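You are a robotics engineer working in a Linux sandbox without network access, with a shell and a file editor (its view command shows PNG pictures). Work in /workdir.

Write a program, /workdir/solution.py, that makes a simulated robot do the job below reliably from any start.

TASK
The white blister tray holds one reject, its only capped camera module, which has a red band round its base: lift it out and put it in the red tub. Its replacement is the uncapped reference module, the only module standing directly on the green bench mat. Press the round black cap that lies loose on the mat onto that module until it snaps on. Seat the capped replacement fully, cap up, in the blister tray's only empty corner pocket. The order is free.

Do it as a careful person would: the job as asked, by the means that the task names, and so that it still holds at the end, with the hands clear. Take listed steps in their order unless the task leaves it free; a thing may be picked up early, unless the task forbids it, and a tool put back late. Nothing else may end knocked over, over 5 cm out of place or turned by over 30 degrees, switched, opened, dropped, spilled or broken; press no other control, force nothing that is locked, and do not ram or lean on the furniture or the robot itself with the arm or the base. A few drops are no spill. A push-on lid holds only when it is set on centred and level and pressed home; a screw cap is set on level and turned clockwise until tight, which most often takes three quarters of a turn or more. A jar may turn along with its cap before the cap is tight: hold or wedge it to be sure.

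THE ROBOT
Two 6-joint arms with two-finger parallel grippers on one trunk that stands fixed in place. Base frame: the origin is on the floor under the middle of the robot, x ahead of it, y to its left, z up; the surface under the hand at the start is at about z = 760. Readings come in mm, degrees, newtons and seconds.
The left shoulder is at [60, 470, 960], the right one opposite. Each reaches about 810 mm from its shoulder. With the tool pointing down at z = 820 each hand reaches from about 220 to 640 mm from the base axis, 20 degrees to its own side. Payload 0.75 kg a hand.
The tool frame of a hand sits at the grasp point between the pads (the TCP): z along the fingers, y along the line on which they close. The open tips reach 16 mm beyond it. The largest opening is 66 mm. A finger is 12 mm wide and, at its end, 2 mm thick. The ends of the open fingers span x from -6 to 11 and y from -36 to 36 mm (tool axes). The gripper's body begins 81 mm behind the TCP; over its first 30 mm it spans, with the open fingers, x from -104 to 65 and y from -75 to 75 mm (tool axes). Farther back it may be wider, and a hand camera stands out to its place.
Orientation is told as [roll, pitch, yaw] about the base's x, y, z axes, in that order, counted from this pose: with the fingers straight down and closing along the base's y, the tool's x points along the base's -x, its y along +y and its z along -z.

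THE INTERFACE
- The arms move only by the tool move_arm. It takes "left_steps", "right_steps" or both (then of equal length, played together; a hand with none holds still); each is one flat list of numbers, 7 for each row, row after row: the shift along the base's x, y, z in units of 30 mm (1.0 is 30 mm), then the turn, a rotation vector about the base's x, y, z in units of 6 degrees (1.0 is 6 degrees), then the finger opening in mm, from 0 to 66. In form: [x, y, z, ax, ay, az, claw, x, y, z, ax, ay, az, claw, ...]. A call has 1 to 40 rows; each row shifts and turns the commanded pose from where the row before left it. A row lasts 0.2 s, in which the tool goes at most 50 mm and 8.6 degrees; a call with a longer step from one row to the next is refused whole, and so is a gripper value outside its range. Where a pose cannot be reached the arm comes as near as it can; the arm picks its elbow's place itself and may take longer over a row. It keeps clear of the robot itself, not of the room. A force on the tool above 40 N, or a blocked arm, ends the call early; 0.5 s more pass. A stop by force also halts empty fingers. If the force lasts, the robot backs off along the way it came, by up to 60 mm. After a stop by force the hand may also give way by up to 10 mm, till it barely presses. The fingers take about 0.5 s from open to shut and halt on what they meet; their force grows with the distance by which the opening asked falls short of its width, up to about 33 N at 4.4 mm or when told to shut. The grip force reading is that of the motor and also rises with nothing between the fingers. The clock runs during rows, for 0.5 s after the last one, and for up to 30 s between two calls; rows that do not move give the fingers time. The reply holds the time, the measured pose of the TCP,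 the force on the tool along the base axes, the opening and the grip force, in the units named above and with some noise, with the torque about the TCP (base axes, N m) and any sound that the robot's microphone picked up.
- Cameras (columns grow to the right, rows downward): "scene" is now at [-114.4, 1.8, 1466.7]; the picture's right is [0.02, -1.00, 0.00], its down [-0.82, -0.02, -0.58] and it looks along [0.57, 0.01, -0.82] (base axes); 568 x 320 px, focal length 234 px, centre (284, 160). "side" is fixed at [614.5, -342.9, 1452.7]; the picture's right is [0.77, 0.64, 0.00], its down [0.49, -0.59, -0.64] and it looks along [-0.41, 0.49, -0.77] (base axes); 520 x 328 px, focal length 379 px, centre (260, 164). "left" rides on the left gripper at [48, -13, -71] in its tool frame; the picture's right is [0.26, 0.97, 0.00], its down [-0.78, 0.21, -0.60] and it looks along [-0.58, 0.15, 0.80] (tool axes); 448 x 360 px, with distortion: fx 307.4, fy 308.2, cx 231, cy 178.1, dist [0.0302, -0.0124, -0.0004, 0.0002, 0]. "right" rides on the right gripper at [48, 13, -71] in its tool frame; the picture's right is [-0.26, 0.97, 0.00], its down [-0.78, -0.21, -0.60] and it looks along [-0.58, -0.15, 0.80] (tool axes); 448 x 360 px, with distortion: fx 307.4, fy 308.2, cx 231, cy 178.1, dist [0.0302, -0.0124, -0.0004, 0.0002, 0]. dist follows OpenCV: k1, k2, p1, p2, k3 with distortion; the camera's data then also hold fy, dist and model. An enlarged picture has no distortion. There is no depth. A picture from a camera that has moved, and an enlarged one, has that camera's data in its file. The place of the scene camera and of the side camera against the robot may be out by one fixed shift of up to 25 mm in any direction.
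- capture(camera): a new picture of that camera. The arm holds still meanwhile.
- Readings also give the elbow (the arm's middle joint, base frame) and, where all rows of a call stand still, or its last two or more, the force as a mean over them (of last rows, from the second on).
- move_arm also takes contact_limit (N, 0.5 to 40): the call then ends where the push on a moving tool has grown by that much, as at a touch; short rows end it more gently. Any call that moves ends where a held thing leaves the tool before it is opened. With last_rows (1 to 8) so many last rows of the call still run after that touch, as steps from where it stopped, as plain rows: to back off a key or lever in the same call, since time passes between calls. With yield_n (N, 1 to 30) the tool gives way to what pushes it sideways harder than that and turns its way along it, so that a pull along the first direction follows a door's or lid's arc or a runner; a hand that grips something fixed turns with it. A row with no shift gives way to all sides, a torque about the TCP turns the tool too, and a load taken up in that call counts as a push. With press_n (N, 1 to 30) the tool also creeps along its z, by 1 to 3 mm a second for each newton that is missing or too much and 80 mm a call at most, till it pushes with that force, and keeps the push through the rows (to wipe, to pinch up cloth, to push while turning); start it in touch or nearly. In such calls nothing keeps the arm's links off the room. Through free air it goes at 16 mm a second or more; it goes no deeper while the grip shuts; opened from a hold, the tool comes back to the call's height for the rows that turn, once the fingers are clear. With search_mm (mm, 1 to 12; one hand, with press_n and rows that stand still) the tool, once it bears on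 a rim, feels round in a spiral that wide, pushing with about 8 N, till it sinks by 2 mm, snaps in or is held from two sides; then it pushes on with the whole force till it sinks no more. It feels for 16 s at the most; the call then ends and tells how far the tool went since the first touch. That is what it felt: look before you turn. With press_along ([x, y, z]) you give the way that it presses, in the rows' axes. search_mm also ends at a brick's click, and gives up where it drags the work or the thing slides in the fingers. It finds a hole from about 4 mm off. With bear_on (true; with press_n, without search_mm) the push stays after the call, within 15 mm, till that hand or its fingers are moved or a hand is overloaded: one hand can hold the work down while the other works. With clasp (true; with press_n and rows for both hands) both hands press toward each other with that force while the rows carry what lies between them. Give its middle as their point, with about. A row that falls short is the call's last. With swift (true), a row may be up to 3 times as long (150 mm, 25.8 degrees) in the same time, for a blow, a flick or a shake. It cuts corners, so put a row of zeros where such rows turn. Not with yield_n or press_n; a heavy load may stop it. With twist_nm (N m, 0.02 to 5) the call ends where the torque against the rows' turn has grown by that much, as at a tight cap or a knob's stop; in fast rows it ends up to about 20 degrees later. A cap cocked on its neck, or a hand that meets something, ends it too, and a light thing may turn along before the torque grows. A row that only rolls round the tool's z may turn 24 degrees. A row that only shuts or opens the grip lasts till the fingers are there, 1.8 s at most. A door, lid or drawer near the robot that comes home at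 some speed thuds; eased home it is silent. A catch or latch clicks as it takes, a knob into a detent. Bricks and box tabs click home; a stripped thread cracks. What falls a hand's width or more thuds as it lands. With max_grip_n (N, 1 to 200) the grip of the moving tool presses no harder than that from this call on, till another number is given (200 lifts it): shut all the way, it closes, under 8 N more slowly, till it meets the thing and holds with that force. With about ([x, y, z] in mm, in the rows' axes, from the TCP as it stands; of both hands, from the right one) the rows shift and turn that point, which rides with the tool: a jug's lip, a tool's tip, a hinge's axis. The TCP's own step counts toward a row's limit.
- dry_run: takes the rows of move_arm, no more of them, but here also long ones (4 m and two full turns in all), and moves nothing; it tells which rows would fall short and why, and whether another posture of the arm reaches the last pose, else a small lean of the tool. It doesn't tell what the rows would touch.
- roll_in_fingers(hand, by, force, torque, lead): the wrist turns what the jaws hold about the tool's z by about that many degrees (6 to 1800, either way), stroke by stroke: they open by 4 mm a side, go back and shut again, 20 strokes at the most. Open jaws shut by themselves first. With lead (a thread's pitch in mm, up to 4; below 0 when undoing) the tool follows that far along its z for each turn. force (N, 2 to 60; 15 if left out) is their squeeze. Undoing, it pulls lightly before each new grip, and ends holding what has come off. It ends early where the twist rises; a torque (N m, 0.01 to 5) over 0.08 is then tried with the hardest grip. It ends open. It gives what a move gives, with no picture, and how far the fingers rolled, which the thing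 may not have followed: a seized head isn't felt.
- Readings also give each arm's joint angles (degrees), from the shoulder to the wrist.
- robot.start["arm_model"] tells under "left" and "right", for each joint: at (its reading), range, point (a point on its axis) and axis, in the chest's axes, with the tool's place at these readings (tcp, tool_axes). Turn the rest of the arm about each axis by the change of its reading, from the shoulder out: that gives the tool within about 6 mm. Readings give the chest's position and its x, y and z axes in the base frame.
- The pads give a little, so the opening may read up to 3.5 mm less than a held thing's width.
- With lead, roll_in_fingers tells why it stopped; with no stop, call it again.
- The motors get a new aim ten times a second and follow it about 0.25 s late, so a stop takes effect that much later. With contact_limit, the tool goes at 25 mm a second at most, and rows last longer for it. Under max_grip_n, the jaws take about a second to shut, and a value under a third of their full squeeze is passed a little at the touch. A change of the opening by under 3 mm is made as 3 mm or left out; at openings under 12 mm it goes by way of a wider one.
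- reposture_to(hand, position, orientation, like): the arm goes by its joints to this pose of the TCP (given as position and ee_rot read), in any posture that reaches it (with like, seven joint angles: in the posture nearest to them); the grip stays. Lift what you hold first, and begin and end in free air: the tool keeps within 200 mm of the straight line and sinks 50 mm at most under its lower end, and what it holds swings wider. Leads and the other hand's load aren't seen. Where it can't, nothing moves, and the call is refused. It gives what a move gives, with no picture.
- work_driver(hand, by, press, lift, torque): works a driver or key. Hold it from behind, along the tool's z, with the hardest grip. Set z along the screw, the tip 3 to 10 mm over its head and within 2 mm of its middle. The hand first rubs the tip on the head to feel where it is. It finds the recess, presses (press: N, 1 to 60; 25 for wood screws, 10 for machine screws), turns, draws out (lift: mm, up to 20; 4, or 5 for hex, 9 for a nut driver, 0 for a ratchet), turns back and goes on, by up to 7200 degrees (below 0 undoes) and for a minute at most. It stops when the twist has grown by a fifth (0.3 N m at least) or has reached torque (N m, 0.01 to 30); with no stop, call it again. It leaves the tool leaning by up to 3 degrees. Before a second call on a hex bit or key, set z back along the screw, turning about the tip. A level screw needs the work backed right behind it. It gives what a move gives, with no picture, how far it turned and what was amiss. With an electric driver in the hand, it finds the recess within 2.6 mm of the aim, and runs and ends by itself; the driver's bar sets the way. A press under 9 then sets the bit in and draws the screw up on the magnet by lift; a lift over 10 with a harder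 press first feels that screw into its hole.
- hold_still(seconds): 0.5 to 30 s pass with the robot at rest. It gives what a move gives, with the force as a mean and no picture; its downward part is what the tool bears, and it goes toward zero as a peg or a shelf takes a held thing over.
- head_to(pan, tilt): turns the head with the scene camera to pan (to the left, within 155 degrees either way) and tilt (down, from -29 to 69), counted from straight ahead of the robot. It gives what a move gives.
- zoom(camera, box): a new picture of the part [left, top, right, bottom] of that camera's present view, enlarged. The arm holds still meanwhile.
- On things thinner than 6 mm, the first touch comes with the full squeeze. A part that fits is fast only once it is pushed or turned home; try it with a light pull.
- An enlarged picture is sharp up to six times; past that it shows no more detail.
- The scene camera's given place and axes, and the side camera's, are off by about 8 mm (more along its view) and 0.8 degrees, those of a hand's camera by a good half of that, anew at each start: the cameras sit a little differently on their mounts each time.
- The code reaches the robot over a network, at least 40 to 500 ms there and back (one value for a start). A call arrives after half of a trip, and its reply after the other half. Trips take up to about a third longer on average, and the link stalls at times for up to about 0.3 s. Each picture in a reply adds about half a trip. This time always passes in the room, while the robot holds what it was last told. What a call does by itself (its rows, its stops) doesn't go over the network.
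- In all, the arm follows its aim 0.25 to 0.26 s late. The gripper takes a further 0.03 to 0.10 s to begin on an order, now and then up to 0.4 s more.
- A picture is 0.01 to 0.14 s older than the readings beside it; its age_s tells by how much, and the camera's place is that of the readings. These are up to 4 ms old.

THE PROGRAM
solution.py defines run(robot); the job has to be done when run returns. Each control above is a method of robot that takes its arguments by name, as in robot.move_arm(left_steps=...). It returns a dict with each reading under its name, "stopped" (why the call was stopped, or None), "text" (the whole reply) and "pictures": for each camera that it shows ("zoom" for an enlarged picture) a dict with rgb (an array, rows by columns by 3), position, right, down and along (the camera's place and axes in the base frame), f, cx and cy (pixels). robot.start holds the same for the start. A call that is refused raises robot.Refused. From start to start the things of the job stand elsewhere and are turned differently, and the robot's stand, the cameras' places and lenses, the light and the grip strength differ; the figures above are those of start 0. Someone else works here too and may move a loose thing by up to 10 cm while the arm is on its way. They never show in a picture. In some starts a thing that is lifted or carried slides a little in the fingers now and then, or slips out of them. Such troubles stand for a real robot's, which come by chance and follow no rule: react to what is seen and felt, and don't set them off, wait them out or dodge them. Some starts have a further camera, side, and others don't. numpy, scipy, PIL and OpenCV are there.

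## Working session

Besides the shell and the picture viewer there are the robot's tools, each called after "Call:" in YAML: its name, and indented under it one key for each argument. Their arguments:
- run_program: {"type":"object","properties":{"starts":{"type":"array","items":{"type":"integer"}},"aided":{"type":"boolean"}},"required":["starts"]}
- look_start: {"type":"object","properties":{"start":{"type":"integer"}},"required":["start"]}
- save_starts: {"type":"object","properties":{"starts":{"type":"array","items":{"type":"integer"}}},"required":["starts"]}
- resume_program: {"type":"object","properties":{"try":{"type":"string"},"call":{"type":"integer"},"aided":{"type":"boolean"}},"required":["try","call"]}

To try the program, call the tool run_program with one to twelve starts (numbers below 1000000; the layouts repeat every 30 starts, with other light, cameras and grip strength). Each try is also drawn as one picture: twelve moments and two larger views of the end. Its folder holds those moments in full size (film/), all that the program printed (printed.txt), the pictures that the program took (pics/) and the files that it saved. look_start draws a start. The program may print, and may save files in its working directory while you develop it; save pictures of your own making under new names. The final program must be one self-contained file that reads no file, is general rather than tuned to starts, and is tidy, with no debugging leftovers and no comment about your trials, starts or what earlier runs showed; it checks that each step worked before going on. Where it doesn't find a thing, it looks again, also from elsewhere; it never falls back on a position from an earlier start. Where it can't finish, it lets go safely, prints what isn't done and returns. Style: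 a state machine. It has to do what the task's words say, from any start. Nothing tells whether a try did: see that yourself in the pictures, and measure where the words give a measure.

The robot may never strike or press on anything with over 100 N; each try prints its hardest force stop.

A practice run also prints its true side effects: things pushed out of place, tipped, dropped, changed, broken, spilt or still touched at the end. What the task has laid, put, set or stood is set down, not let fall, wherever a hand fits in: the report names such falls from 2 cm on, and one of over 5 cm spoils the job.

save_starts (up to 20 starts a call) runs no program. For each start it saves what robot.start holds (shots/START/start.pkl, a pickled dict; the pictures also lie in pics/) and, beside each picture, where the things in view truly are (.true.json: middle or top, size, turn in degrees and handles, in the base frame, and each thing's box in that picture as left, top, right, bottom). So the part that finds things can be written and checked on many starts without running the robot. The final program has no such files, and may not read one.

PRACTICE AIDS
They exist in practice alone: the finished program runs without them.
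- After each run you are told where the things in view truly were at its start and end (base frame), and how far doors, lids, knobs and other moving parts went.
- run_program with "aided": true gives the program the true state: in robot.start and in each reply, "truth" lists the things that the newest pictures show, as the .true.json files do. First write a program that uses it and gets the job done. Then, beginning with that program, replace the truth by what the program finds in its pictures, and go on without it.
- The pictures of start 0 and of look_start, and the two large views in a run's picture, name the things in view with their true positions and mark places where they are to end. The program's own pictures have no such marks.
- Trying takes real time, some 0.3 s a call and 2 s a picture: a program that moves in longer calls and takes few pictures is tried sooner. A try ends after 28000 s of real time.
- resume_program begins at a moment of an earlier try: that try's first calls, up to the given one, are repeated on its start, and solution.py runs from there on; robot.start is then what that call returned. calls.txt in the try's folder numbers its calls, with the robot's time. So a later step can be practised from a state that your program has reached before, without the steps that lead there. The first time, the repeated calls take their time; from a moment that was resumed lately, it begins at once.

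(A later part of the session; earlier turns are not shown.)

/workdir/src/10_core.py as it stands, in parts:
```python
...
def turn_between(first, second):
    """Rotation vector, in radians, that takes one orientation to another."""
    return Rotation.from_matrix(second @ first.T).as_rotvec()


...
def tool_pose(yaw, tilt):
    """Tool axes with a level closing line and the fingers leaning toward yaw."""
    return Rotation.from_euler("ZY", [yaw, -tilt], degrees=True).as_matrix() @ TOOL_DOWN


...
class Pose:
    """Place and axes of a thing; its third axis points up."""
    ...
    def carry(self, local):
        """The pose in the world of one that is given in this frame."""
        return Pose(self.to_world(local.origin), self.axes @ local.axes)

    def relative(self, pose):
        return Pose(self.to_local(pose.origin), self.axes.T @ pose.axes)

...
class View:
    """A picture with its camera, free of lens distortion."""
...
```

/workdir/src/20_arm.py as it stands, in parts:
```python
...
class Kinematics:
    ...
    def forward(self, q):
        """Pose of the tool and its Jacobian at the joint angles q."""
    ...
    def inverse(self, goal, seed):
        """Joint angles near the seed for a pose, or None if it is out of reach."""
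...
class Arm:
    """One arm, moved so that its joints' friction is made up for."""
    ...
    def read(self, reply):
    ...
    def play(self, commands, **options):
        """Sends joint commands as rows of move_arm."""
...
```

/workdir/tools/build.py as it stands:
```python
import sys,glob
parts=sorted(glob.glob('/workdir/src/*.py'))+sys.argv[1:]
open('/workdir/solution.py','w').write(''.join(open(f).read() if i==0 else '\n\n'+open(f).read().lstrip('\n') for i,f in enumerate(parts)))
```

Call:
run_program:
  starts: [0]
  aided: true

```text
start 0: the program ran to its end; ended at 151 s after 132 calls; force stops 0; side effects: none; picture: runs/008_start0/film.png
truly, at the start (base frame, mm): red-banded reject module middle [432.0, -153.0, 771.0], turned -90.0 degrees; reject tub middle [326.0, 44.0, 777.0], turned -179.0 degrees; reference module middle [406.0, 35.0, 770.0], turned -52.0 degrees; fourth end pocket top [432.0, -86.0, 761.0], turned 90.0 degrees; round cap middle [432.0, -153.0, 778.0], turned -90.0 degrees; camera module middle [432.0, -220.0, 771.0], turned 90.0 degrees; camera module middle [431.0, -254.0, 771.0], turned 89.0 degrees; camera module middle [466.0, -221.0, 771.0], turned 88.0 degrees; camera module middle [500.0, -120.0, 771.0], turned 90.0 degrees; camera module middle [500.0, -154.0, 771.0], turned 88.0 degrees; camera module middle [499.0, -86.0, 771.0], turned 91.0 degrees; camera module middle [499.0, -187.0, 771.0], turned 98.0 degrees; camera module middle [466.0, -254.0, 771.0], turned 85.0 degrees; camera module middle [500.0, -221.0, 771.0], turned 93.0 degrees; round cap middle [470.0, 130.0, 766.0], turned -90.0 degrees; camera module middle [533.0, -154.0, 771.0], turned 95.0 degrees
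truly, at the end (base frame, mm): red-banded reject module middle [432.0, -153.0, 771.0], turned -90.0 degrees; reject tub middle [326.0, 44.0, 777.0], turned -179.0 degrees; reference module middle [406.0, 35.0, 770.0], turned -52.0 degrees; fourth end pocket top [432.0, -86.0, 761.0], turned 90.0 degrees; round cap middle [470.0, 130.0, 766.0], turned -90.0 degrees; round cap middle [432.0, -153.0, 778.0], turned -90.0 degrees; round cap middle [664.0, 34.0, 785.0], turned -150.0 degrees; camera module middle [664.0, 34.0, 778.0], turned -150.0 degrees; camera module middle [432.0, -220.0, 771.0], turned 90.0 degrees; round cap middle [657.0, -1.0, 785.0], turned 80.0 degrees; round cap middle [698.0, 42.0, 785.0], turned -145.0 degrees; camera module middle [657.0, -1.0, 778.0], turned 80.0 degrees; camera module middle [698.0, 42.0, 778.0], turned -145.0 degrees; camera module middle [431.0, -254.0, 771.0], turned 89.0 degrees; camera module middle [466.0, -221.0, 771.0], turned 88.0 degrees; camera module middle [500.0, -120.0, 771.0], turned 90.0 degrees
21 -0.48  0.35] [-4.00  2.00 -2.00]
p2     c-c0 [ 0.55  0.98  1.14  0.00  0.00  0.00] dq [-0.02 -0.03 -0.10  0.01 -0.10 -0.02] c-q [ 0.53 -0.08 -0.70 -2.30 -0.19  2.32] dp [ 0.99 -0.40  0.87] [ 7.00 -6.00 -0.00]
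p2     c-c0 [ 0.55  0.98  0.94  0.00  0.00  0.00] dq [-0.01 -0.08 -0.11 -0.12  0.23  0.01] c-q [ 0.54 -0.00 -0.79 -2.18 -0.41  2.30] dp [ 0.29  0.23  0.97] [-2.00  1.00 -2.00]
p2     c-c0 [ 0.55  0.98  0.73  0.00  0.00  0.00] dq [ 0.03  0.03 -0.07 -0.02 -0.30  0.04] c-q [ 0.51 -0.03 -0.94 -2.16 -0.11  2.26] dp [ 1.08 -0.85  0.40] [10.00 -7.00 -0.00]
p2     c-c0 [ 0.55  0.98  0.56  0.00  0.00  0.00] dq [ 0.00  0.01 -0.33 -0.17  0.37  0.08] c-q [ 0.51 -0.04 -0.77 -1.99 -0.49  2.18] dp [ 0.89 -0.24  1.26] [ 5.00 -3.00 -1.00]
p0     c-c0 [ 0.65  0.98  0.93  0.00  0.00  0.00] dq [ 0.02  0.01 -0.00 -0.02 -0.14  0.04] c-q [ 0.59 -0.05 -0.40 -1.97 -0.35  2.15] dp [ 0.31 -0.35  0.05] [ 4.00 -1.00  0.00]
p0     c-c0 [ 0.72  0.98  0.93  0.00  0.00  0.00] dq [ 0.00 -0.01 -0.01  0.01 -0.02 -0.00] c-q [ 0.65 -0.05 -0.39 -1.98 -0.33  2.15] dp [ 0.13 -0.13  0.15] [-3.00  1.00 -1.00]
p0     c-c0 [ 0.78  0.98  0.93  0.00  0.00  0.00] dq [ 0.02 -0.01 -0.03 -0.01 -0.01  0.01] c-q [ 0.69 -0.03 -0.36 -1.97 -0.32  2.14] dp [ 0.13 -0.23  0.26] [-1.00  1.00 -1.00]
p0     c-c0 [ 0.84  0.98  0.93  0.00  0.00  0.00] dq [ 0.15 -0.03 -0.00 -0.03 -0.01  0.24] c-q [ 0.61 -0.01 -0.36 -1.95 -0.31  1.89] dp [-0.57 -1.09  0.23] [ 4.00 -2.00 -1.00]
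p0     c-c0 [ 1.04  0.98  0.93  0.00  0.00  0.00] dq [-0.01 -0.01  0.01 -0.02  0.12 -0.38] c-q [ 0.82 -0.00 -0.36 -1.92 -0.43  2.27] dp [-0.29  0.35 -0.11] [-0.00  1.00 -1.00]
p0     c-c0 [ 0.63  0.98  0.93  0.00  0.00  0.00] dq [ 0.01 -0.01 -0.00 -0.02 -0.01  0.04] c-q [ 0.39  0.01 -0.36 -1.90 -0.42  2.23] dp [ 0.03 -0.09  0.13] [ 1.00  0.00  0.00]
p0     c-c0 [ 0.59  0.98  0.93  0.00  0.00  0.00] dq [ 0.01  0.01 -0.02 -0.01 -0.01  0.01] c-q [ 0.35 -0.00 -0.34 -1.89 -0.40  2.22] dp [ 0.12 -0.11  0.03] [ 0.00  0.00  0.00]
p0     c-c0 [ 0.55  0.98  0.93  0.00  0.00  0.00] dq [ 0.00 -0.02  0.00 -0.00 -0.00 -0.00] c-q [ 0.31  0.02 -0.34 -1.88 -0.40  2.22] dp [ 0.01 -0.01  0.12] [-0.00  1.00 -1.00]
p0     c-c0 [ 0.50  0.98  0.93  0.00  0.00  0.00] dq [-0.13  0.02 -0.07  0.22  0.02  0.03] c-q [ 0.39 -0.00 -0.27 -2.10 -0.42  2.19] dp [ 0.66  0.37  0.19] [-2.00  1.00 -1.00]
p0     c-c0 [ 0.32  0.98  0.93  0.00  0.00  0.00] dq [-0.13 -0.03  0.05  0.06 -0.02 -0.02] c-q [ 0.34  0.02 -0.32 -2.16 -0.41  2.21] dp [ 0.34  0.93 -0.01] [ 2.00 -1.00 -1.00]
```

```bash
cd /workdir; cat runs/008_start0/printed.txt | head -52 | cut -c1-200
```

```text
zero   c-c0 [ 0.00  0.00  0.00  0.00  0.00  0.00] dq [-0.02  0.02  0.08  0.01 -0.01 -0.00] c-q [ 0.59  0.57  0.12 -2.36 -0.62  2.53] dp [-0.36  0.36 -0.61] [ 1.00 -2.00  5.00]
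zero   c-c0 [ 0.00  0.00  0.00  0.00  0.00  0.00] dq [-0.01  0.05  0.05  0.05 -0.05 -0.04] c-q [ 0.60  0.52  0.07 -2.41 -0.57  2.57] dp [-0.25  0.10 -0.67] [ 1.00 -1.00  5.00]
zero   c-c0 [ 0.00  0.00  0.00  0.00  0.00  0.00] dq [-0.01  0.02  0.06  0.00 -0.02 -0.00] c-q [ 0.61  0.50  0.01 -2.41 -0.55  2.57] dp [-0.24  0.24 -0.47] [-0.00 -0.00  5.00]
zero   c-c0 [ 0.00  0.00  0.00  0.00  0.00  0.00] dq [-0.00  0.03  0.01 -0.04  0.02  0.07] c-q [ 0.61  0.47 -0.00 -2.37 -0.57  2.49] dp [-0.13  0.19 -0.38] [-1.00  0.00  4.00]
zero   c-c0 [ 0.00  0.00  0.00  0.00  0.00  0.00] dq [-0.01  0.03  0.02  0.01 -0.01 -0.00] c-q [ 0.61  0.44 -0.03 -2.37 -0.57  2.50] dp [-0.13  0.13 -0.35] [-1.00  0.00  4.00]
zero   c-c0 [ 0.00  0.00  0.00  0.00  0.00  0.00] dq [ 0.01  0.06  0.04 -0.03 -0.07  0.02] c-q [ 0.60  0.38 -0.06 -2.35 -0.50  2.48] dp [-0.12  0.02 -0.63] [-2.00  1.00  4.00]
j0     c-c0 [ 0.40  0.00  0.00  0.00  0.00  0.00] dq [ 0.20  0.00  0.16  0.04 -0.46 -0.03] c-q [ 0.80  0.38 -0.22 -2.38 -0.03  2.51] dp [-0.47 -1.77 -0.33] [ 6.00 -3.00  5.00]
j0     c-c0 [ 0.45  0.00  0.00  0.00  0.00  0.00] dq [ 0.09 -0.03  0.19 -0.02 -0.04 -0.04] c-q [ 0.76  0.41 -0.41 -2.36  0.01  2.55] dp [-1.24 -0.08 -0.74] [ 7.00 -3.00  3.00]
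j0     c-c0 [ 0.50  0.00  0.00  0.00  0.00  0.00] dq [ 0.08  0.00  0.04 -0.04  0.00  0.00] c-q [ 0.73  0.41 -0.45 -2.32  0.00  2.55] dp [-0.57 -0.37 -0.25] [ 2.00  0.00  2.00]
j0     c-c0 [ 0.55  0.00  0.00  0.00  0.00  0.00] dq [ 0.05  0.08 -0.02 -0.08 -0.02  0.08] c-q [ 0.73  0.33 -0.43 -2.25  0.02  2.47] dp [-0.12 -0.28 -0.54] [ 2.00  0.00  2.00]
j0     c-c0 [ 0.60  0.00  0.00  0.00  0.00  0.00] dq [ 0.09  0.02 -0.01 -0.05  0.02  0.16] c-q [ 0.69  0.31 -0.43 -2.19  0.01  2.31] dp [-0.42 -0.56 -0.14] [-3.00  3.00  0.00]
j0     c-c0 [ 0.65  0.00  0.00  0.00  0.00  0.00] dq [ 0.03  0.01 -0.01 -0.02  0.02  0.02] c-q [ 0.70  0.30 -0.41 -2.18 -0.01  2.29] dp [-0.12 -0.22 -0.01] [-0.00  1.00  1.00]
j0     c-c0 [ 0.70  0.00  0.00  0.00  0.00  0.00] dq [ 0.23  0.02  0.01 -0.12 -0.00  0.31] c-q [ 0.52  0.29 -0.43 -2.06 -0.01  1.98] dp [-1.03 -1.39 -0.25] [ 1.00  1.00  1.00]
j0     c-c0 [ 0.75  0.00  0.00  0.00  0.00  0.00] dq [ 0.03  0.01  0.03 -0.02 -0.02  0.04] c-q [ 0.55  0.27 -0.45 -2.04  0.01  1.94] dp [-0.22 -0.09 -0.23] [ 1.00  1.00  1.00]
relax  c-c0 [ 0.55  0.00  0.00  0.00  0.00  0.00] dq [-0.00  0.01  0.01 -0.00 -0.01 -0.08] c-q [ 0.35  0.27 -0.46 -2.03  0.02  2.02] dp [-0.02  0.04 -0.10] [-3.00  0.00  1.00]
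j1     c-c0 [ 0.55  2.40  0.00  0.00  0.00  0.00] dq [-0.07  1.81 -0.03 -0.18  0.11 -0.14] c-q [ 0.41  0.86 -0.43 -1.86 -0.09  2.15] dp [ -2.83   2.85 -15.43] [-5.00  3.00  3.00]
j1     c-c0 [ 0.55  2.46  0.00  0.00  0.00  0.00] dq [-0.00  0.05  0.01 -0.01 -0.00  0.00] c-q [ 0.42  0.87 -0.45 -1.85 -0.09  2.15] dp [-0.14  0.13 -0.47] [-4.00  3.00  4.00]
j1     c-c0 [ 0.55  2.52  0.00  0.00  0.00  0.00] dq [-0.04  0.04  0.03 -0.01  0.00 -0.03] c-q [ 0.46  0.90 -0.48 -1.84 -0.10  2.18] dp [-0.04  0.45 -0.48] [-2.00  2.00  4.00]
j1     c-c0 [ 0.55  2.58  0.00  0.00  0.00  0.00] dq [-0.00  0.04  0.02 -0.00 -0.01  0.01] c-q [ 0.46  0.91 -0.50 -1.84 -0.09  2.17] dp [-0.14  0.14 -0.46] [ 1.00 -1.00  5.00]
j1     c-c0 [ 0.55  2.64  0.00  0.00  0.00  0.00] dq [-0.01  0.04  0.02  0.02 -0.11 -0.03] c-q [ 0.47  0.93 -0.52 -1.86  0.03  2.20] dp [ 0.13 -0.03 -0.34] [ 2.00 -1.00  5.00]
j1     c-c0 [ 0.55  2.70  0.00  0.00  0.00  0.00] dq [-0.08  0.12  0.08  0.63  0.23 -0.53] c-q [ 0.55  0.87 -0.60 -2.49 -0.20  2.73] dp [-1.63  0.27 -1.67] [-0.00  0.00  4.00]
j1     c-c0 [ 0.55  2.76  0.00  0.00  0.00  0.00] dq [-0.02  0.04 -0.04  0.00  0.01  0.01] c-q [ 0.57  0.89 -0.56 -2.49 -0.22  2.73] dp [ 0.20  0.03 -0.11] [-7.00  4.00  3.00]
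j1     c-c0 [ 0.55  2.82  0.00  0.00  0.00  0.00] dq [-0.02  0.03 -0.01  0.01 -0.00 -0.01] c-q [ 0.59  0.92 -0.55 -2.50 -0.22  2.73] dp [ 0.09  0.13 -0.23] [-5.00  2.00  4.00]
relax  c-c0 [ 0.55  1.62  0.00  0.00  0.00  0.00] dq [ 0.04  0.02 -0.07 -0.59  0.06  0.46] c-q [ 0.54 -0.31 -0.48 -1.91 -0.27  2.28] dp [ 0.56  0.62  0.04] [-2.00  2.00 -1.00]
j2     c-c0 [ 0.55  1.62  1.00  0.00  0.00  0.00] dq [-0.02 -0.00  0.51  0.19  0.09 -0.05] c-q [ 0.56 -0.31  0.01 -2.11 -0.36  2.33] dp [-3.21  1.67 -2.73] [ 9.00 -5.00 -0.00]
j2     c-c0 [ 0.55  1.62  1.10  0.00  0.00  0.00] dq [ 0.02 -0.03  0.10 -0.00 -0.01  0.02] c-q [ 0.53 -0.28  0.01 -2.10 -0.35  2.31] dp [-0.55  0.12 -0.27] [ 8.00 -5.00 -0.00]
j2     c-c0 [ 0.55  1.62  1.20  0.00  0.00  0.00] dq [ 0.02 -0.00  0.13  0.00 -0.05  0.03] c-q [ 0.52 -0.28 -0.02 -2.10 -0.30  2.29] dp [-0.66  0.25 -0.60] [10.00 -6.00  0.00]
j2     c-c0 [ 0.55  1.62  1.30  0.00  0.00  0.00] dq [-0.03 -0.02  0.30  0.03 -0.21 -0.06] c-q [ 0.55 -0.26 -0.22 -2.13 -0.09  2.35] dp [-0.97  0.83 -1.19] [10.00 -6.00 -0.00]
j2     c-c0 [ 0.55  1.62  1.40  0.00  0.00  0.00] dq [ 0.02 -0.02  0.06 -0.19  0.14  0.16] c-q [ 0.52 -0.24 -0.18 -1.94 -0.23  2.19] dp [-0.59  0.58 -0.29] [ 5.00 -3.00 -2.00]
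j2     c-c0 [ 0.55  1.62  1.50  0.00  0.00  0.00] dq [ 0.01 -0.03  0.05 -0.01  0.02  0.00] c-q [ 0.51 -0.21 -0.14 -1.93 -0.25  2.19] dp [-0.34  0.11 -0.05] [ 4.00 -2.00 -2.00]
j2     c-c0 [ 0.55  1.62  1.60  0.00  0.00  0.00] dq [ 0.05 -0.00  0.08 -0.04 -0.04  0.13] c-q [ 0.46 -0.21 -0.11 -1.90 -0.20  2.05] dp [-0.51 -0.13 -0.34] [ 6.00 -2.00 -1.00]
j2     c-c0 [ 0.55  1.62  1.70  0.00  0.00  0.00] dq [ 0.02 -0.02  0.08 -0.01 -0.01  0.01] c-q [ 0.44 -0.20 -0.09 -1.89 -0.19  2.04] dp [-0.45  0.11 -0.26] [10.00 -6.00 -1.00]
relax  c-c0 [ 0.55  1.62  1.20  0.00  0.00  0.00] dq [-0.00 -0.02  0.01 -0.00  0.04 -0.01] c-q [ 0.44 -0.18 -0.60 -1.88 -0.23  2.05] dp [-0.13  0.11  0.07] [-1.00  1.00 -2.00]
p1     c-c0 [ 0.55  2.52  1.20  0.00  0.00  0.00] dq [ 0.00 -0.03  0.02  0.18  0.04 -0.08] c-q [ 0.44  0.76 -0.63 -2.06 -0.27  2.13] dp [-0.36 -0.25  0.15] [ 2.00 -2.00 -2.00]
p1     c-c0 [ 0.55  2.69  1.20  0.00  0.00  0.00] dq [-0.02  0.00 -0.05  0.19  0.00 -0.24] c-q [ 0.45  0.92 -0.57 -2.26 -0.27  2.37] dp [ 0.16 -0.40  0.24] [ 2.00 -2.00 -1.00]
p1     c-c0 [ 0.55  2.79  1.20  0.00  0.00  0.00] dq [ 0.00 -0.01 -0.01 -0.26  0.08  0.13] c-q [ 0.45  1.03 -0.56 -1.99 -0.35  2.24] dp [ 0.12  0.52  0.07] [-1.00  1.00 -4.00]
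p1     c-c0 [ 0.55  2.88  1.20  0.00  0.00  0.00] dq [-0.00  0.14 -0.12  0.10  0.07 -0.04] c-q [ 0.45  0.98 -0.44 -2.09 -0.42  2.27] dp [ 0.11 -0.28 -0.62] [ 1.00 -2.00 -1.00]
p1     c-c0 [ 0.55  3.12  1.20  0.00  0.00  0.00] dq [-0.14  0.21  0.03  0.23 -0.10 -0.41] c-q [ 0.60  1.02 -0.47 -2.32 -0.32  2.68] dp [ 0.12  0.79 -1.76] [ 0.00 -2.00 -4.00]
p1     c-c0 [ 0.55  3.43  1.20  0.00  0.00  0.00] dq [-0.02  0.16  0.04 -0.32 -0.01  0.51] c-q [ 0.62  1.17 -0.51 -2.00 -0.31  2.17] dp [-0.06  1.04 -1.50] [ 2.00 -1.00 -4.00]
p1     c-c0 [ 0.55  1.18  1.20  0.00  0.00  0.00] dq [-0.01 -0.03 -0.03  0.18  0.03 -0.09] c-q [ 0.63 -1.04 -0.47 -2.19 -0.34  2.26] dp [-0.02 -0.38  0.41] [-1.00  1.00 -2.00]
p1     c-c0 [ 0.55  0.95  1.20  0.00  0.00  0.00] dq [ 0.01 -0.08 -0.03 -0.03 -0.25  0.04] c-q [ 0.61 -1.20 -0.45 -2.16 -0.09  2.22] dp [ 1.00 -0.65  1.01] [ 6.00 -3.00 -0.00]
p1     c-c0 [ 0.55  0.77  1.20  0.00  0.00  0.00] dq [ 0.02 -0.09  0.02  0.03  0.23  0.01] c-q [ 0.59 -1.29 -0.47 -2.19 -0.32  2.21] dp [-0.75  0.16  0.40] [ 5.00 -3.00 -0.00]
p1     c-c0 [ 0.55  0.58  1.20  0.00  0.00  0.00] dq [-0.02 -0.17  0.01 -0.05 -0.35  0.00] c-q [ 0.61 -1.31 -0.48 -2.14  0.02  2.20] dp [ 1.44 -0.51  1.70] [ 6.00 -4.00  0.00]
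p1     c-c0 [ 0.55  0.31  1.20  0.00  0.00  0.00] dq [ 0.03 -0.34  0.07 -0.21  0.37  0.21] c-q [ 0.58 -1.24 -0.55 -1.94 -0.34  2.00] dp [-0.72  0.56  2.10] [-2.00  2.00 -1.00]
p1     c-c0 [ 0.55 -0.13  1.20  0.00  0.00  0.00] dq [ 0.01 -0.39 -0.15  0.23  0.31 -0.16] c-q [ 0.57 -1.29 -0.40 -2.17 -0.65  2.15] dp [ 0.40 -0.97  3.74] [-11.00   7.00  -1.00]
p2     c-c0 [ 0.55  0.98  1.50  0.00  0.00  0.00] dq [ 0.02 -0.03 -0.05 -0.03 -0.28  0.02] c-q [ 0.55 -0.14 -0.05 -2.14 -0.38  2.13] dp [ 1.10 -0.77  0.83] [-4.00  3.00 -2.00]
p2     c-c0 [ 0.55  0.98  1.55  0.00  0.00  0.00] dq [ 0.01 -0.02 -0.02 -0.00  0.12  0.01] c-q [ 0.53 -0.13  0.02 -2.14 -0.50  2.12] dp [-0.28  0.03  0.10] [-2.00  0.00 -2.00]
p2     c-c0 [ 0.55  0.98  1.63  0.00  0.00  0.00] dq [-0.02 -0.00  0.10 -0.13 -0.04  0.08] c-q [ 0.55 -0.13  0.00 -2.01 -0.46  2.04] dp [-0.20  0.61 -0.45] [-1.00  1.00 -1.00]
p2     c-c0 [ 0.55  0.98  1.82  0.00  0.00  0.00] dq [ 0.03 -0.01  0.05 -0.06 -0.10  0.19] c-q [ 0.53 -0.11  0.15 -1.95 -0.36  1.86] dp [-0.00 -0.10 -0.03] [ 4.00 -1.00 -1.00]
p2     c-c0 [ 0.55  0.98  1.97  0.00  0.00  0.00] dq [ 0.06  0.02  0.30 -0.06 -0.14 -0.17] c-q [ 0.46 -0.14  0.00 -1.89 -0.22  2.02] dp [-1.51  0.49 -1.59] [-6.00  4.00 -3.00]
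p2     c-c0 [ 0.55  0.98  1.27  0.00  0.00  0.00] dq [-0.04 -0.03 -0.03  0.41  0.06 -0.28] c-q [ 0.50 -0.11 -0.67 -2.29 -0.28  2.30] dp [-0.21 -0.48  0.35] [-4.00  2.00 -2.00]
p2     c-c0 [ 0.55  0.98  1.14  0.00  0.00  0.00] dq [-0.02 -0.03 -0.10  0.01 -0.10 -0.02] c-q [ 0.53 -0.08 -0.70 -2.30 -0.19  2.32] dp [ 0.99 -0.40  0.87] [ 7.00 -6.00 -0.00]
```

```bash
cd /workdir; cat > tmp/expD.py <<'E'
def az(arm,P): return math.degrees(math.atan2(P[1]-arm.kin.shoulder[1],P[0]-arm.kin.shoulder[0]))
def run(robot):
    np.set_printoptions(precision=2,suppress=True,linewidth=200,sign=' ',floatmode='fixed')
    L=Arm(robot,'left')
    v=View(robot.start['pictures']['left']);mount=Pose(v.position,v.axes.T).relative(L.tool)
    def precise():
        v=View(robot.capture(camera='left')['pictures']['left']);t=Pose(v.position,v.axes.T).carry(mount);return L.kin.inverse(t,L.q),t
    P=np.array([480,210,850.]);R=tool_pose(az(L,P),20)
    path=L.path([Pose(P,R)],22);L.play(path+[path[-1]]*2)
    L.play([L.command-[0,.55,.3,0,0,0]]*2)
    last=[precise()]
    def show(tag):
        q,t=precise();print(tag.ljust(5),'dq',q-last[0][0],'dp',t.origin-last[0][1].origin,'dr',np.degrees(turn_between(last[0][1].axes,t.axes)),L.force.round(0));last[0]=q,t
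    def raw(tag,sh,rot):
        L.read(robot.move_arm(left_steps=[float(x) for x in [*(np.array(sh)/30),*(np.array(rot)/6),66,0,0,0,0,0,0,66,0,0,0,0,0,0,66]]));show(tag)
    for k in range(18): raw('roll',[0,0,0],R[:,2]*.08)
    for k in range(14): raw('x',[.3,0,0],[0,0,0])
    for k in range(8): raw('xx',[2*(-1)**(k+1),0,0],[0,0,0])
    for k in range(18):
        J=L.kin.forward(L.q)[1][:,4]*math.radians(.08);raw('pitch',J[:3],np.degrees(J[3:]))
E
python3 tools/build.py tmp/expD.py
```

```text
(no output)
```

Call:
run_program:
  starts: [0]
  aided: true

```text
start 0: the program ran to its end; ended at 125 s after 119 calls; force stops 0; side effects: none; picture: runs/009_start0/film.png
truly, at the start (base frame, mm): red-banded reject module middle [432.0, -153.0, 771.0], turned -90.0 degrees; reject tub middle [326.0, 44.0, 777.0], turned -179.0 degrees; reference module middle [406.0, 35.0, 770.0], turned -52.0 degrees; fourth end pocket top [432.0, -86.0, 761.0], turned 90.0 degrees; round cap middle [432.0, -153.0, 778.0], turned -90.0 degrees; camera module middle [432.0, -220.0, 771.0], turned 90.0 degrees; camera module middle [431.0, -254.0, 771.0], turned 89.0 degrees; camera module middle [466.0, -221.0, 771.0], turned 88.0 degrees; camera module middle [500.0, -120.0, 771.0], turned 90.0 degrees; camera module middle [500.0, -154.0, 771.0], turned 88.0 degrees; camera module middle [499.0, -86.0, 771.0], turned 91.0 degrees; camera module middle [499.0, -187.0, 771.0], turned 98.0 degrees; camera module middle [466.0, -254.0, 771.0], turned 85.0 degrees; camera module middle [500.0, -221.0, 771.0], turned 93.0 degrees; round cap middle [470.0, 130.0, 766.0], turned -90.0 degrees; camera module middle [533.0, -154.0, 771.0], turned 95.0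 degrees
truly, at the end (base frame, mm): red-banded reject module middle [432.0, -153.0, 771.0], turned -90.0 degrees; reject tub middle [326.0, 44.0, 777.0], turned -179.0 degrees; reference module middle [406.0, 35.0, 770.0], turned -52.0 degrees; fourth end pocket top [432.0, -86.0, 761.0], turned 90.0 degrees; round cap middle [470.0, 130.0, 766.0], turned -90.0 degrees; round cap middle [432.0, -153.0, 778.0], turned -90.0 degrees; round cap middle [664.0, 34.0, 785.0], turned -150.0 degrees; camera module middle [664.0, 34.0, 778.0], turned -150.0 degrees; camera module middle [432.0, -220.0, 771.0], turned 90.0 degrees; round cap middle [698.0, 42.0, 785.0], turned -145.0 degrees; round cap middle [657.0, -1.0, 785.0], turned 80.0 degrees; camera module middle [698.0, 42.0, 778.0], turned -145.0 degrees; camera module middle [657.0, -1.0, 778.0], turned 80.0 degrees; camera module middle [431.0, -254.0, 771.0], turned 89.0 degrees; camera module middle [466.0, -221.0, 771.0], turned 88.0 degrees; camera module middle [500.0, -120.0, 771.0], turned 90.0 degrees
  3.00  1.00]
xx    dq [-0.03  0.03  0.04  0.03 -0.05 -0.05] dp [-0.02  0.20 -0.42] dr [ 0.00  0.02 -0.00] [ 5.00 -4.00  2.00]
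xx    dq [-0.00  0.02 -0.00  0.01  0.00  0.00] dp [-0.01  0.01 -0.12] dr [ 0.00  0.02  0.00] [-6.00  3.00 -0.00]
xx    dq [ 0.00  0.00 -0.00 -0.01  0.00  0.01] dp [ 0.00  0.01 -0.00] dr [ 0.00  0.00  0.01] [-1.00  1.00  2.00]
xx    dq [-0.02  0.01 -0.00  0.02 -0.00 -0.14] dp [ 0.06  0.11 -0.10] dr [ 0.03 -0.01 -0.10] [-4.00  1.00  0.00]
pitch dq [-0.02  0.01 -0.01  0.01  0.01 -0.00] dp [ 0.10  0.12 -0.01] dr [-0.00  0.01  0.02] [-3.00  1.00  0.00]
pitch dq [-0.02  0.01 -0.01  0.00  0.01 -0.00] dp [ 0.10  0.12 -0.01] dr [ 0.00  0.01  0.02] [-3.00  1.00  0.00]
pitch dq [-0.02  0.02 -0.04  0.01  0.01 -0.01] dp [ 0.21  0.01  0.01] dr [-0.01 -0.00  0.02] [-5.00  2.00  1.00]
pitch dq [-0.00  0.01  0.00  0.01 -0.01 -0.00] dp [-0.00  0.00 -0.10] dr [-0.00  0.01  0.01] [-1.00  1.00  2.00]
pitch dq [-0.00  0.01 -0.00  0.00 -0.00 -0.00] dp [-0.01  0.00 -0.11] dr [ 0.01  0.01  0.00] [-0.00  0.00  2.00]
pitch dq [-0.02  0.02 -0.07  0.09  0.52 -0.04] dp [-1.18  0.56 -0.39] dr [ 0.17  0.44  0.00] [-9.00  5.00  0.00]
pitch dq [-0.00  0.02 -0.08  0.01  0.03  0.00] dp [ 0.33 -0.22  0.24] dr [-0.02 -0.03  0.01] [-8.00  5.00 -0.00]
pitch dq [ 0.02  0.01 -0.04 -0.03  0.00  0.06] dp [ 0.13 -0.18  0.13] dr [-0.01 -0.03  0.02] [-7.00  4.00  1.00]
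pitch dq [-0.00  0.00  0.00  0.01  0.00 -0.00] dp [-0.00  0.00 -0.00] dr [-0.01  0.00  0.00] [-3.00  1.00  1.00]
pitch dq [-0.00  0.02 -0.00  0.00  0.00  0.00] dp [-0.01  0.01 -0.12] dr [ 0.00  0.01  0.01] [-2.00  1.00  1.00]
pitch dq [-0.00  0.02 -0.00  0.00  0.00  0.00] dp [-0.01  0.01 -0.12] dr [ 0.00  0.01  0.00] [-2.00  1.00  1.00]
pitch dq [ 0.01  0.01 -0.07 -0.11  0.41  0.02] dp [-0.77  0.54 -0.21] dr [ 0.25  0.26 -0.07] [-3.00  2.00  1.00]
pitch dq [ 0.00  0.01  0.00 -0.00 -0.01 -0.01] dp [-0.01 -0.00 -0.11] dr [ 0.01  0.00 -0.01] [-0.00  1.00  1.00]
pitch dq [ 0.02  0.02  0.01 -0.02 -0.02  0.02] dp [-0.11 -0.10 -0.21] dr [ 0.01  0.00 -0.01] [-1.00  1.00  1.00]
pitch dq [ 0.00  0.01  0.00 -0.00 -0.01 -0.01] dp [-0.01 -0.01 -0.11] dr [ 0.01  0.00 -0.01] [-1.00  1.00  1.00]
pitch dq [-0.03  0.02  0.00  0.14  0.42 -0.08] dp [-1.28  0.64 -0.65] dr [ 0.14  0.43  0.01] [-8.00  5.00 -0.00]
pitch dq [-0.01  0.03 -0.07  0.01  0.02  0.00] dp [ 0.32 -0.10  0.13] dr [-0.02 -0.02  0.01] [-7.00  3.00 -0.00]
pitch dq [-0.02  0.01 -0.04  0.01  0.02 -0.01] dp [ 0.21 -0.00  0.12] dr [-0.01 -0.01  0.01] [-6.00  3.00  0.00]
```

```bash
cd /workdir; cat runs/009_start0/printed.txt | head -38 | cut -c1-200
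```

```text
roll  dq [-0.00  0.01 -0.06 -0.01  0.03  0.00] dp [ 0.22 -0.11  0.23] dr [-0.01 -0.02 -0.00] [-6.00  3.00 -0.00]
roll  dq [-0.00  0.01 -0.02 -0.01 -0.01  0.00] dp [ 0.11  0.00  0.02] dr [ 0.00 -0.01  0.00] [-5.00  3.00  0.00]
roll  dq [-0.00  0.02 -0.06 -0.00  0.03 -0.00] dp [ 0.20 -0.11  0.11] dr [ 0.00 -0.01 -0.01] [-4.00  2.00  0.00]
roll  dq [-0.02  0.06 -0.05 -0.00 -0.01 -0.01] dp [ 0.31  0.01 -0.19] dr [ 0.00 -0.01  0.01] [-3.00  2.00  0.00]
roll  dq [ 0.00  0.00 -0.00 -0.01  0.01  0.00] dp [-0.00  0.00 -0.00] dr [ 0.01  0.00 -0.00] [-3.00  2.00  0.00]
roll  dq [ 0.01 -0.02  0.09  0.06 -0.05 -0.58] dp [-0.37  0.02 -0.27] dr [ 0.13 -0.08 -0.52] [-0.00 -1.00  1.00]
roll  dq [-0.01 -0.00  0.01  0.01  0.01 -0.01] dp [-0.01  0.12 -0.02] dr [ 0.00  0.02  0.01] [-2.00  1.00  0.00]
roll  dq [-0.00  0.00 -0.00  0.00  0.01 -0.00] dp [-0.01  0.00 -0.01] dr [ 0.00  0.01 -0.00] [-2.00  1.00  0.00]
roll  dq [-0.00  0.00 -0.00 -0.00  0.01  0.01] dp [-0.00  0.01 -0.01] dr [ 0.00  0.01  0.01] [-1.00  1.00  0.00]
roll  dq [-0.00  0.01  0.00  0.01 -0.01 -0.01] dp [-0.01  0.00 -0.11] dr [-0.00  0.01  0.00] [-1.00  1.00  0.00]
roll  dq [-0.01  0.02 -0.03  0.01  0.02 -0.01] dp [ 0.10  0.01 -0.01] dr [ 0.00  0.01  0.01] [-1.00  1.00  0.00]
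roll  dq [ 0.01  0.02 -0.09 -0.00  0.07 -0.35] dp [ 0.20 -0.21  0.23] dr [ 0.10 -0.07 -0.34] [ 2.00 -1.00  1.00]
roll  dq [ 0.01  0.01  0.04 -0.00 -0.01  0.01] dp [-0.22  0.01 -0.24] dr [ 0.01  0.03 -0.00] [ 1.00 -1.00  1.00]
roll  dq [ 0.01  0.01  0.01  0.01  0.01 -0.01] dp [-0.12 -0.00 -0.13] dr [ 0.01  0.02 -0.01] [ 1.00 -1.00  0.00]
roll  dq [-0.01 -0.00  0.03  0.01 -0.00 -0.02] dp [-0.12  0.10 -0.13] dr [ 0.01  0.02 -0.01] [ 1.00 -1.00  1.00]
roll  dq [ 0.01 -0.01  0.01 -0.00  0.01  0.00] dp [-0.11  0.00 -0.02] dr [ 0.01  0.01 -0.00] [ 1.00 -0.00  0.00]
roll  dq [-0.01  0.01  0.04  0.03 -0.02 -0.01] dp [-0.11  0.12 -0.23] dr [-0.01  0.03  0.02] [ 0.00 -0.00  0.00]
roll  dq [ 0.01 -0.00 -0.01 -0.04  0.11 -0.39] dp [-0.28  0.10 -0.08] dr [ 0.18 -0.01 -0.40] [-3.00  1.00 -1.00]
x     dq [-0.01  0.00 -0.03  0.00  0.03 -0.01] dp [ 0.10  0.00  0.10] dr [ 0.00  0.00  0.00] [-3.00  1.00 -1.00]
x     dq [-0.01  0.01 -0.04  0.01  0.07 -0.09] dp [ 0.05  0.05  0.06] dr [ 0.04  0.02 -0.07] [-6.00  3.00 -1.00]
x     dq [-0.01 -0.01 -0.03  0.01  0.03 -0.01] dp [ 0.11 -0.01  0.21] dr [-0.01 -0.01  0.00] [-6.00  3.00 -1.00]
x     dq [ 0.01  0.00 -0.07 -0.00  0.04  0.01] dp [ 0.22 -0.22  0.33] dr [-0.02 -0.02 -0.00] [-5.00  3.00 -1.00]
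x     dq [-0.02  0.02 -0.06  0.01  0.02 -0.04] dp [ 0.31 -0.02  0.13] dr [-0.01 -0.02 -0.01] [-5.00  3.00 -0.00]
x     dq [-0.00  0.01 -0.05  0.00  0.00 -0.00] dp [ 0.22 -0.11  0.13] dr [-0.02 -0.02  0.00] [-8.00  5.00 -0.00]
x     dq [-0.04  0.00 -0.08  0.02  0.05 -0.03] dp [ 0.43  0.11  0.33] dr [-0.02 -0.02  0.02] [-7.00  3.00 -0.00]
x     dq [ 0.00  0.01 -0.06 -0.00  0.06  0.01] dp [ 0.09 -0.09  0.18] dr [ 0.00  0.02  0.01] [-7.00  3.00 -0.00]
x     dq [-0.02  0.02 -0.06  0.02  0.02 -0.02] dp [ 0.32 -0.00  0.12] dr [-0.01 -0.01  0.01] [-6.00  3.00  0.00]
x     dq [ 0.01  0.01  0.01 -0.02 -0.05  0.02] dp [ 0.03 -0.11 -0.06] dr [-0.01 -0.03 -0.01] [-7.00  3.00  1.00]
x     dq [-0.02  0.01 -0.06  0.01  0.04 -0.11] dp [ 0.28  0.02  0.22] dr [ 0.02 -0.03 -0.08] [-11.00   6.00   0.00]
x     dq [ 0.01  0.04 -0.10  0.01  0.02  0.03] dp [ 0.32 -0.30  0.13] dr [-0.03 -0.01  0.02] [-9.00  5.00  0.00]
x     dq [-0.02  0.02 -0.07  0.01  0.14 -0.03] dp [ 0.03  0.12  0.10] dr [ 0.04  0.07 -0.01] [-12.00   6.00   0.00]
x     dq [-0.03  0.03 -0.16 -0.01  0.07 -0.02] dp [ 0.75 -0.12  0.58] dr [-0.02 -0.06  0.00] [-11.00   6.00   0.00]
xx    dq [-0.00  0.00  0.01  0.00 -0.03  0.01] dp [ 0.02  0.01 -0.08] dr [-0.01 -0.01  0.01] [ 3.00 -2.00  3.00]
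xx    dq [-0.01  0.03 -0.02  0.01  0.01 -0.01] dp [ 0.09  0.01 -0.12] dr [ 0.00  0.01  0.01] [-7.00  4.00  1.00]
xx    dq [-0.00  0.01  0.03  0.00 -0.01 -0.00] dp [-0.12  0.12 -0.23] dr [ 0.01  0.02  0.01] [ 4.00 -3.00  2.00]
xx    dq [-0.01  0.01  0.01  0.01 -0.00 -0.01] dp [-0.01  0.11 -0.12] dr [ 0.00  0.01  0.01] [-6.00  3.00  1.00]
xx    dq [-0.03  0.03  0.04  0.03 -0.05 -0.05] dp [-0.02  0.20 -0.42] dr [ 0.00  0.02 -0.00] [ 5.00 -4.00  2.00]
xx    dq [-0.00  0.02 -0.00  0.01  0.00  0.00] dp [-0.01  0.01 -0.12] dr [ 0.00  0.02  0.00] [-6.00  3.00 -0.00]
```

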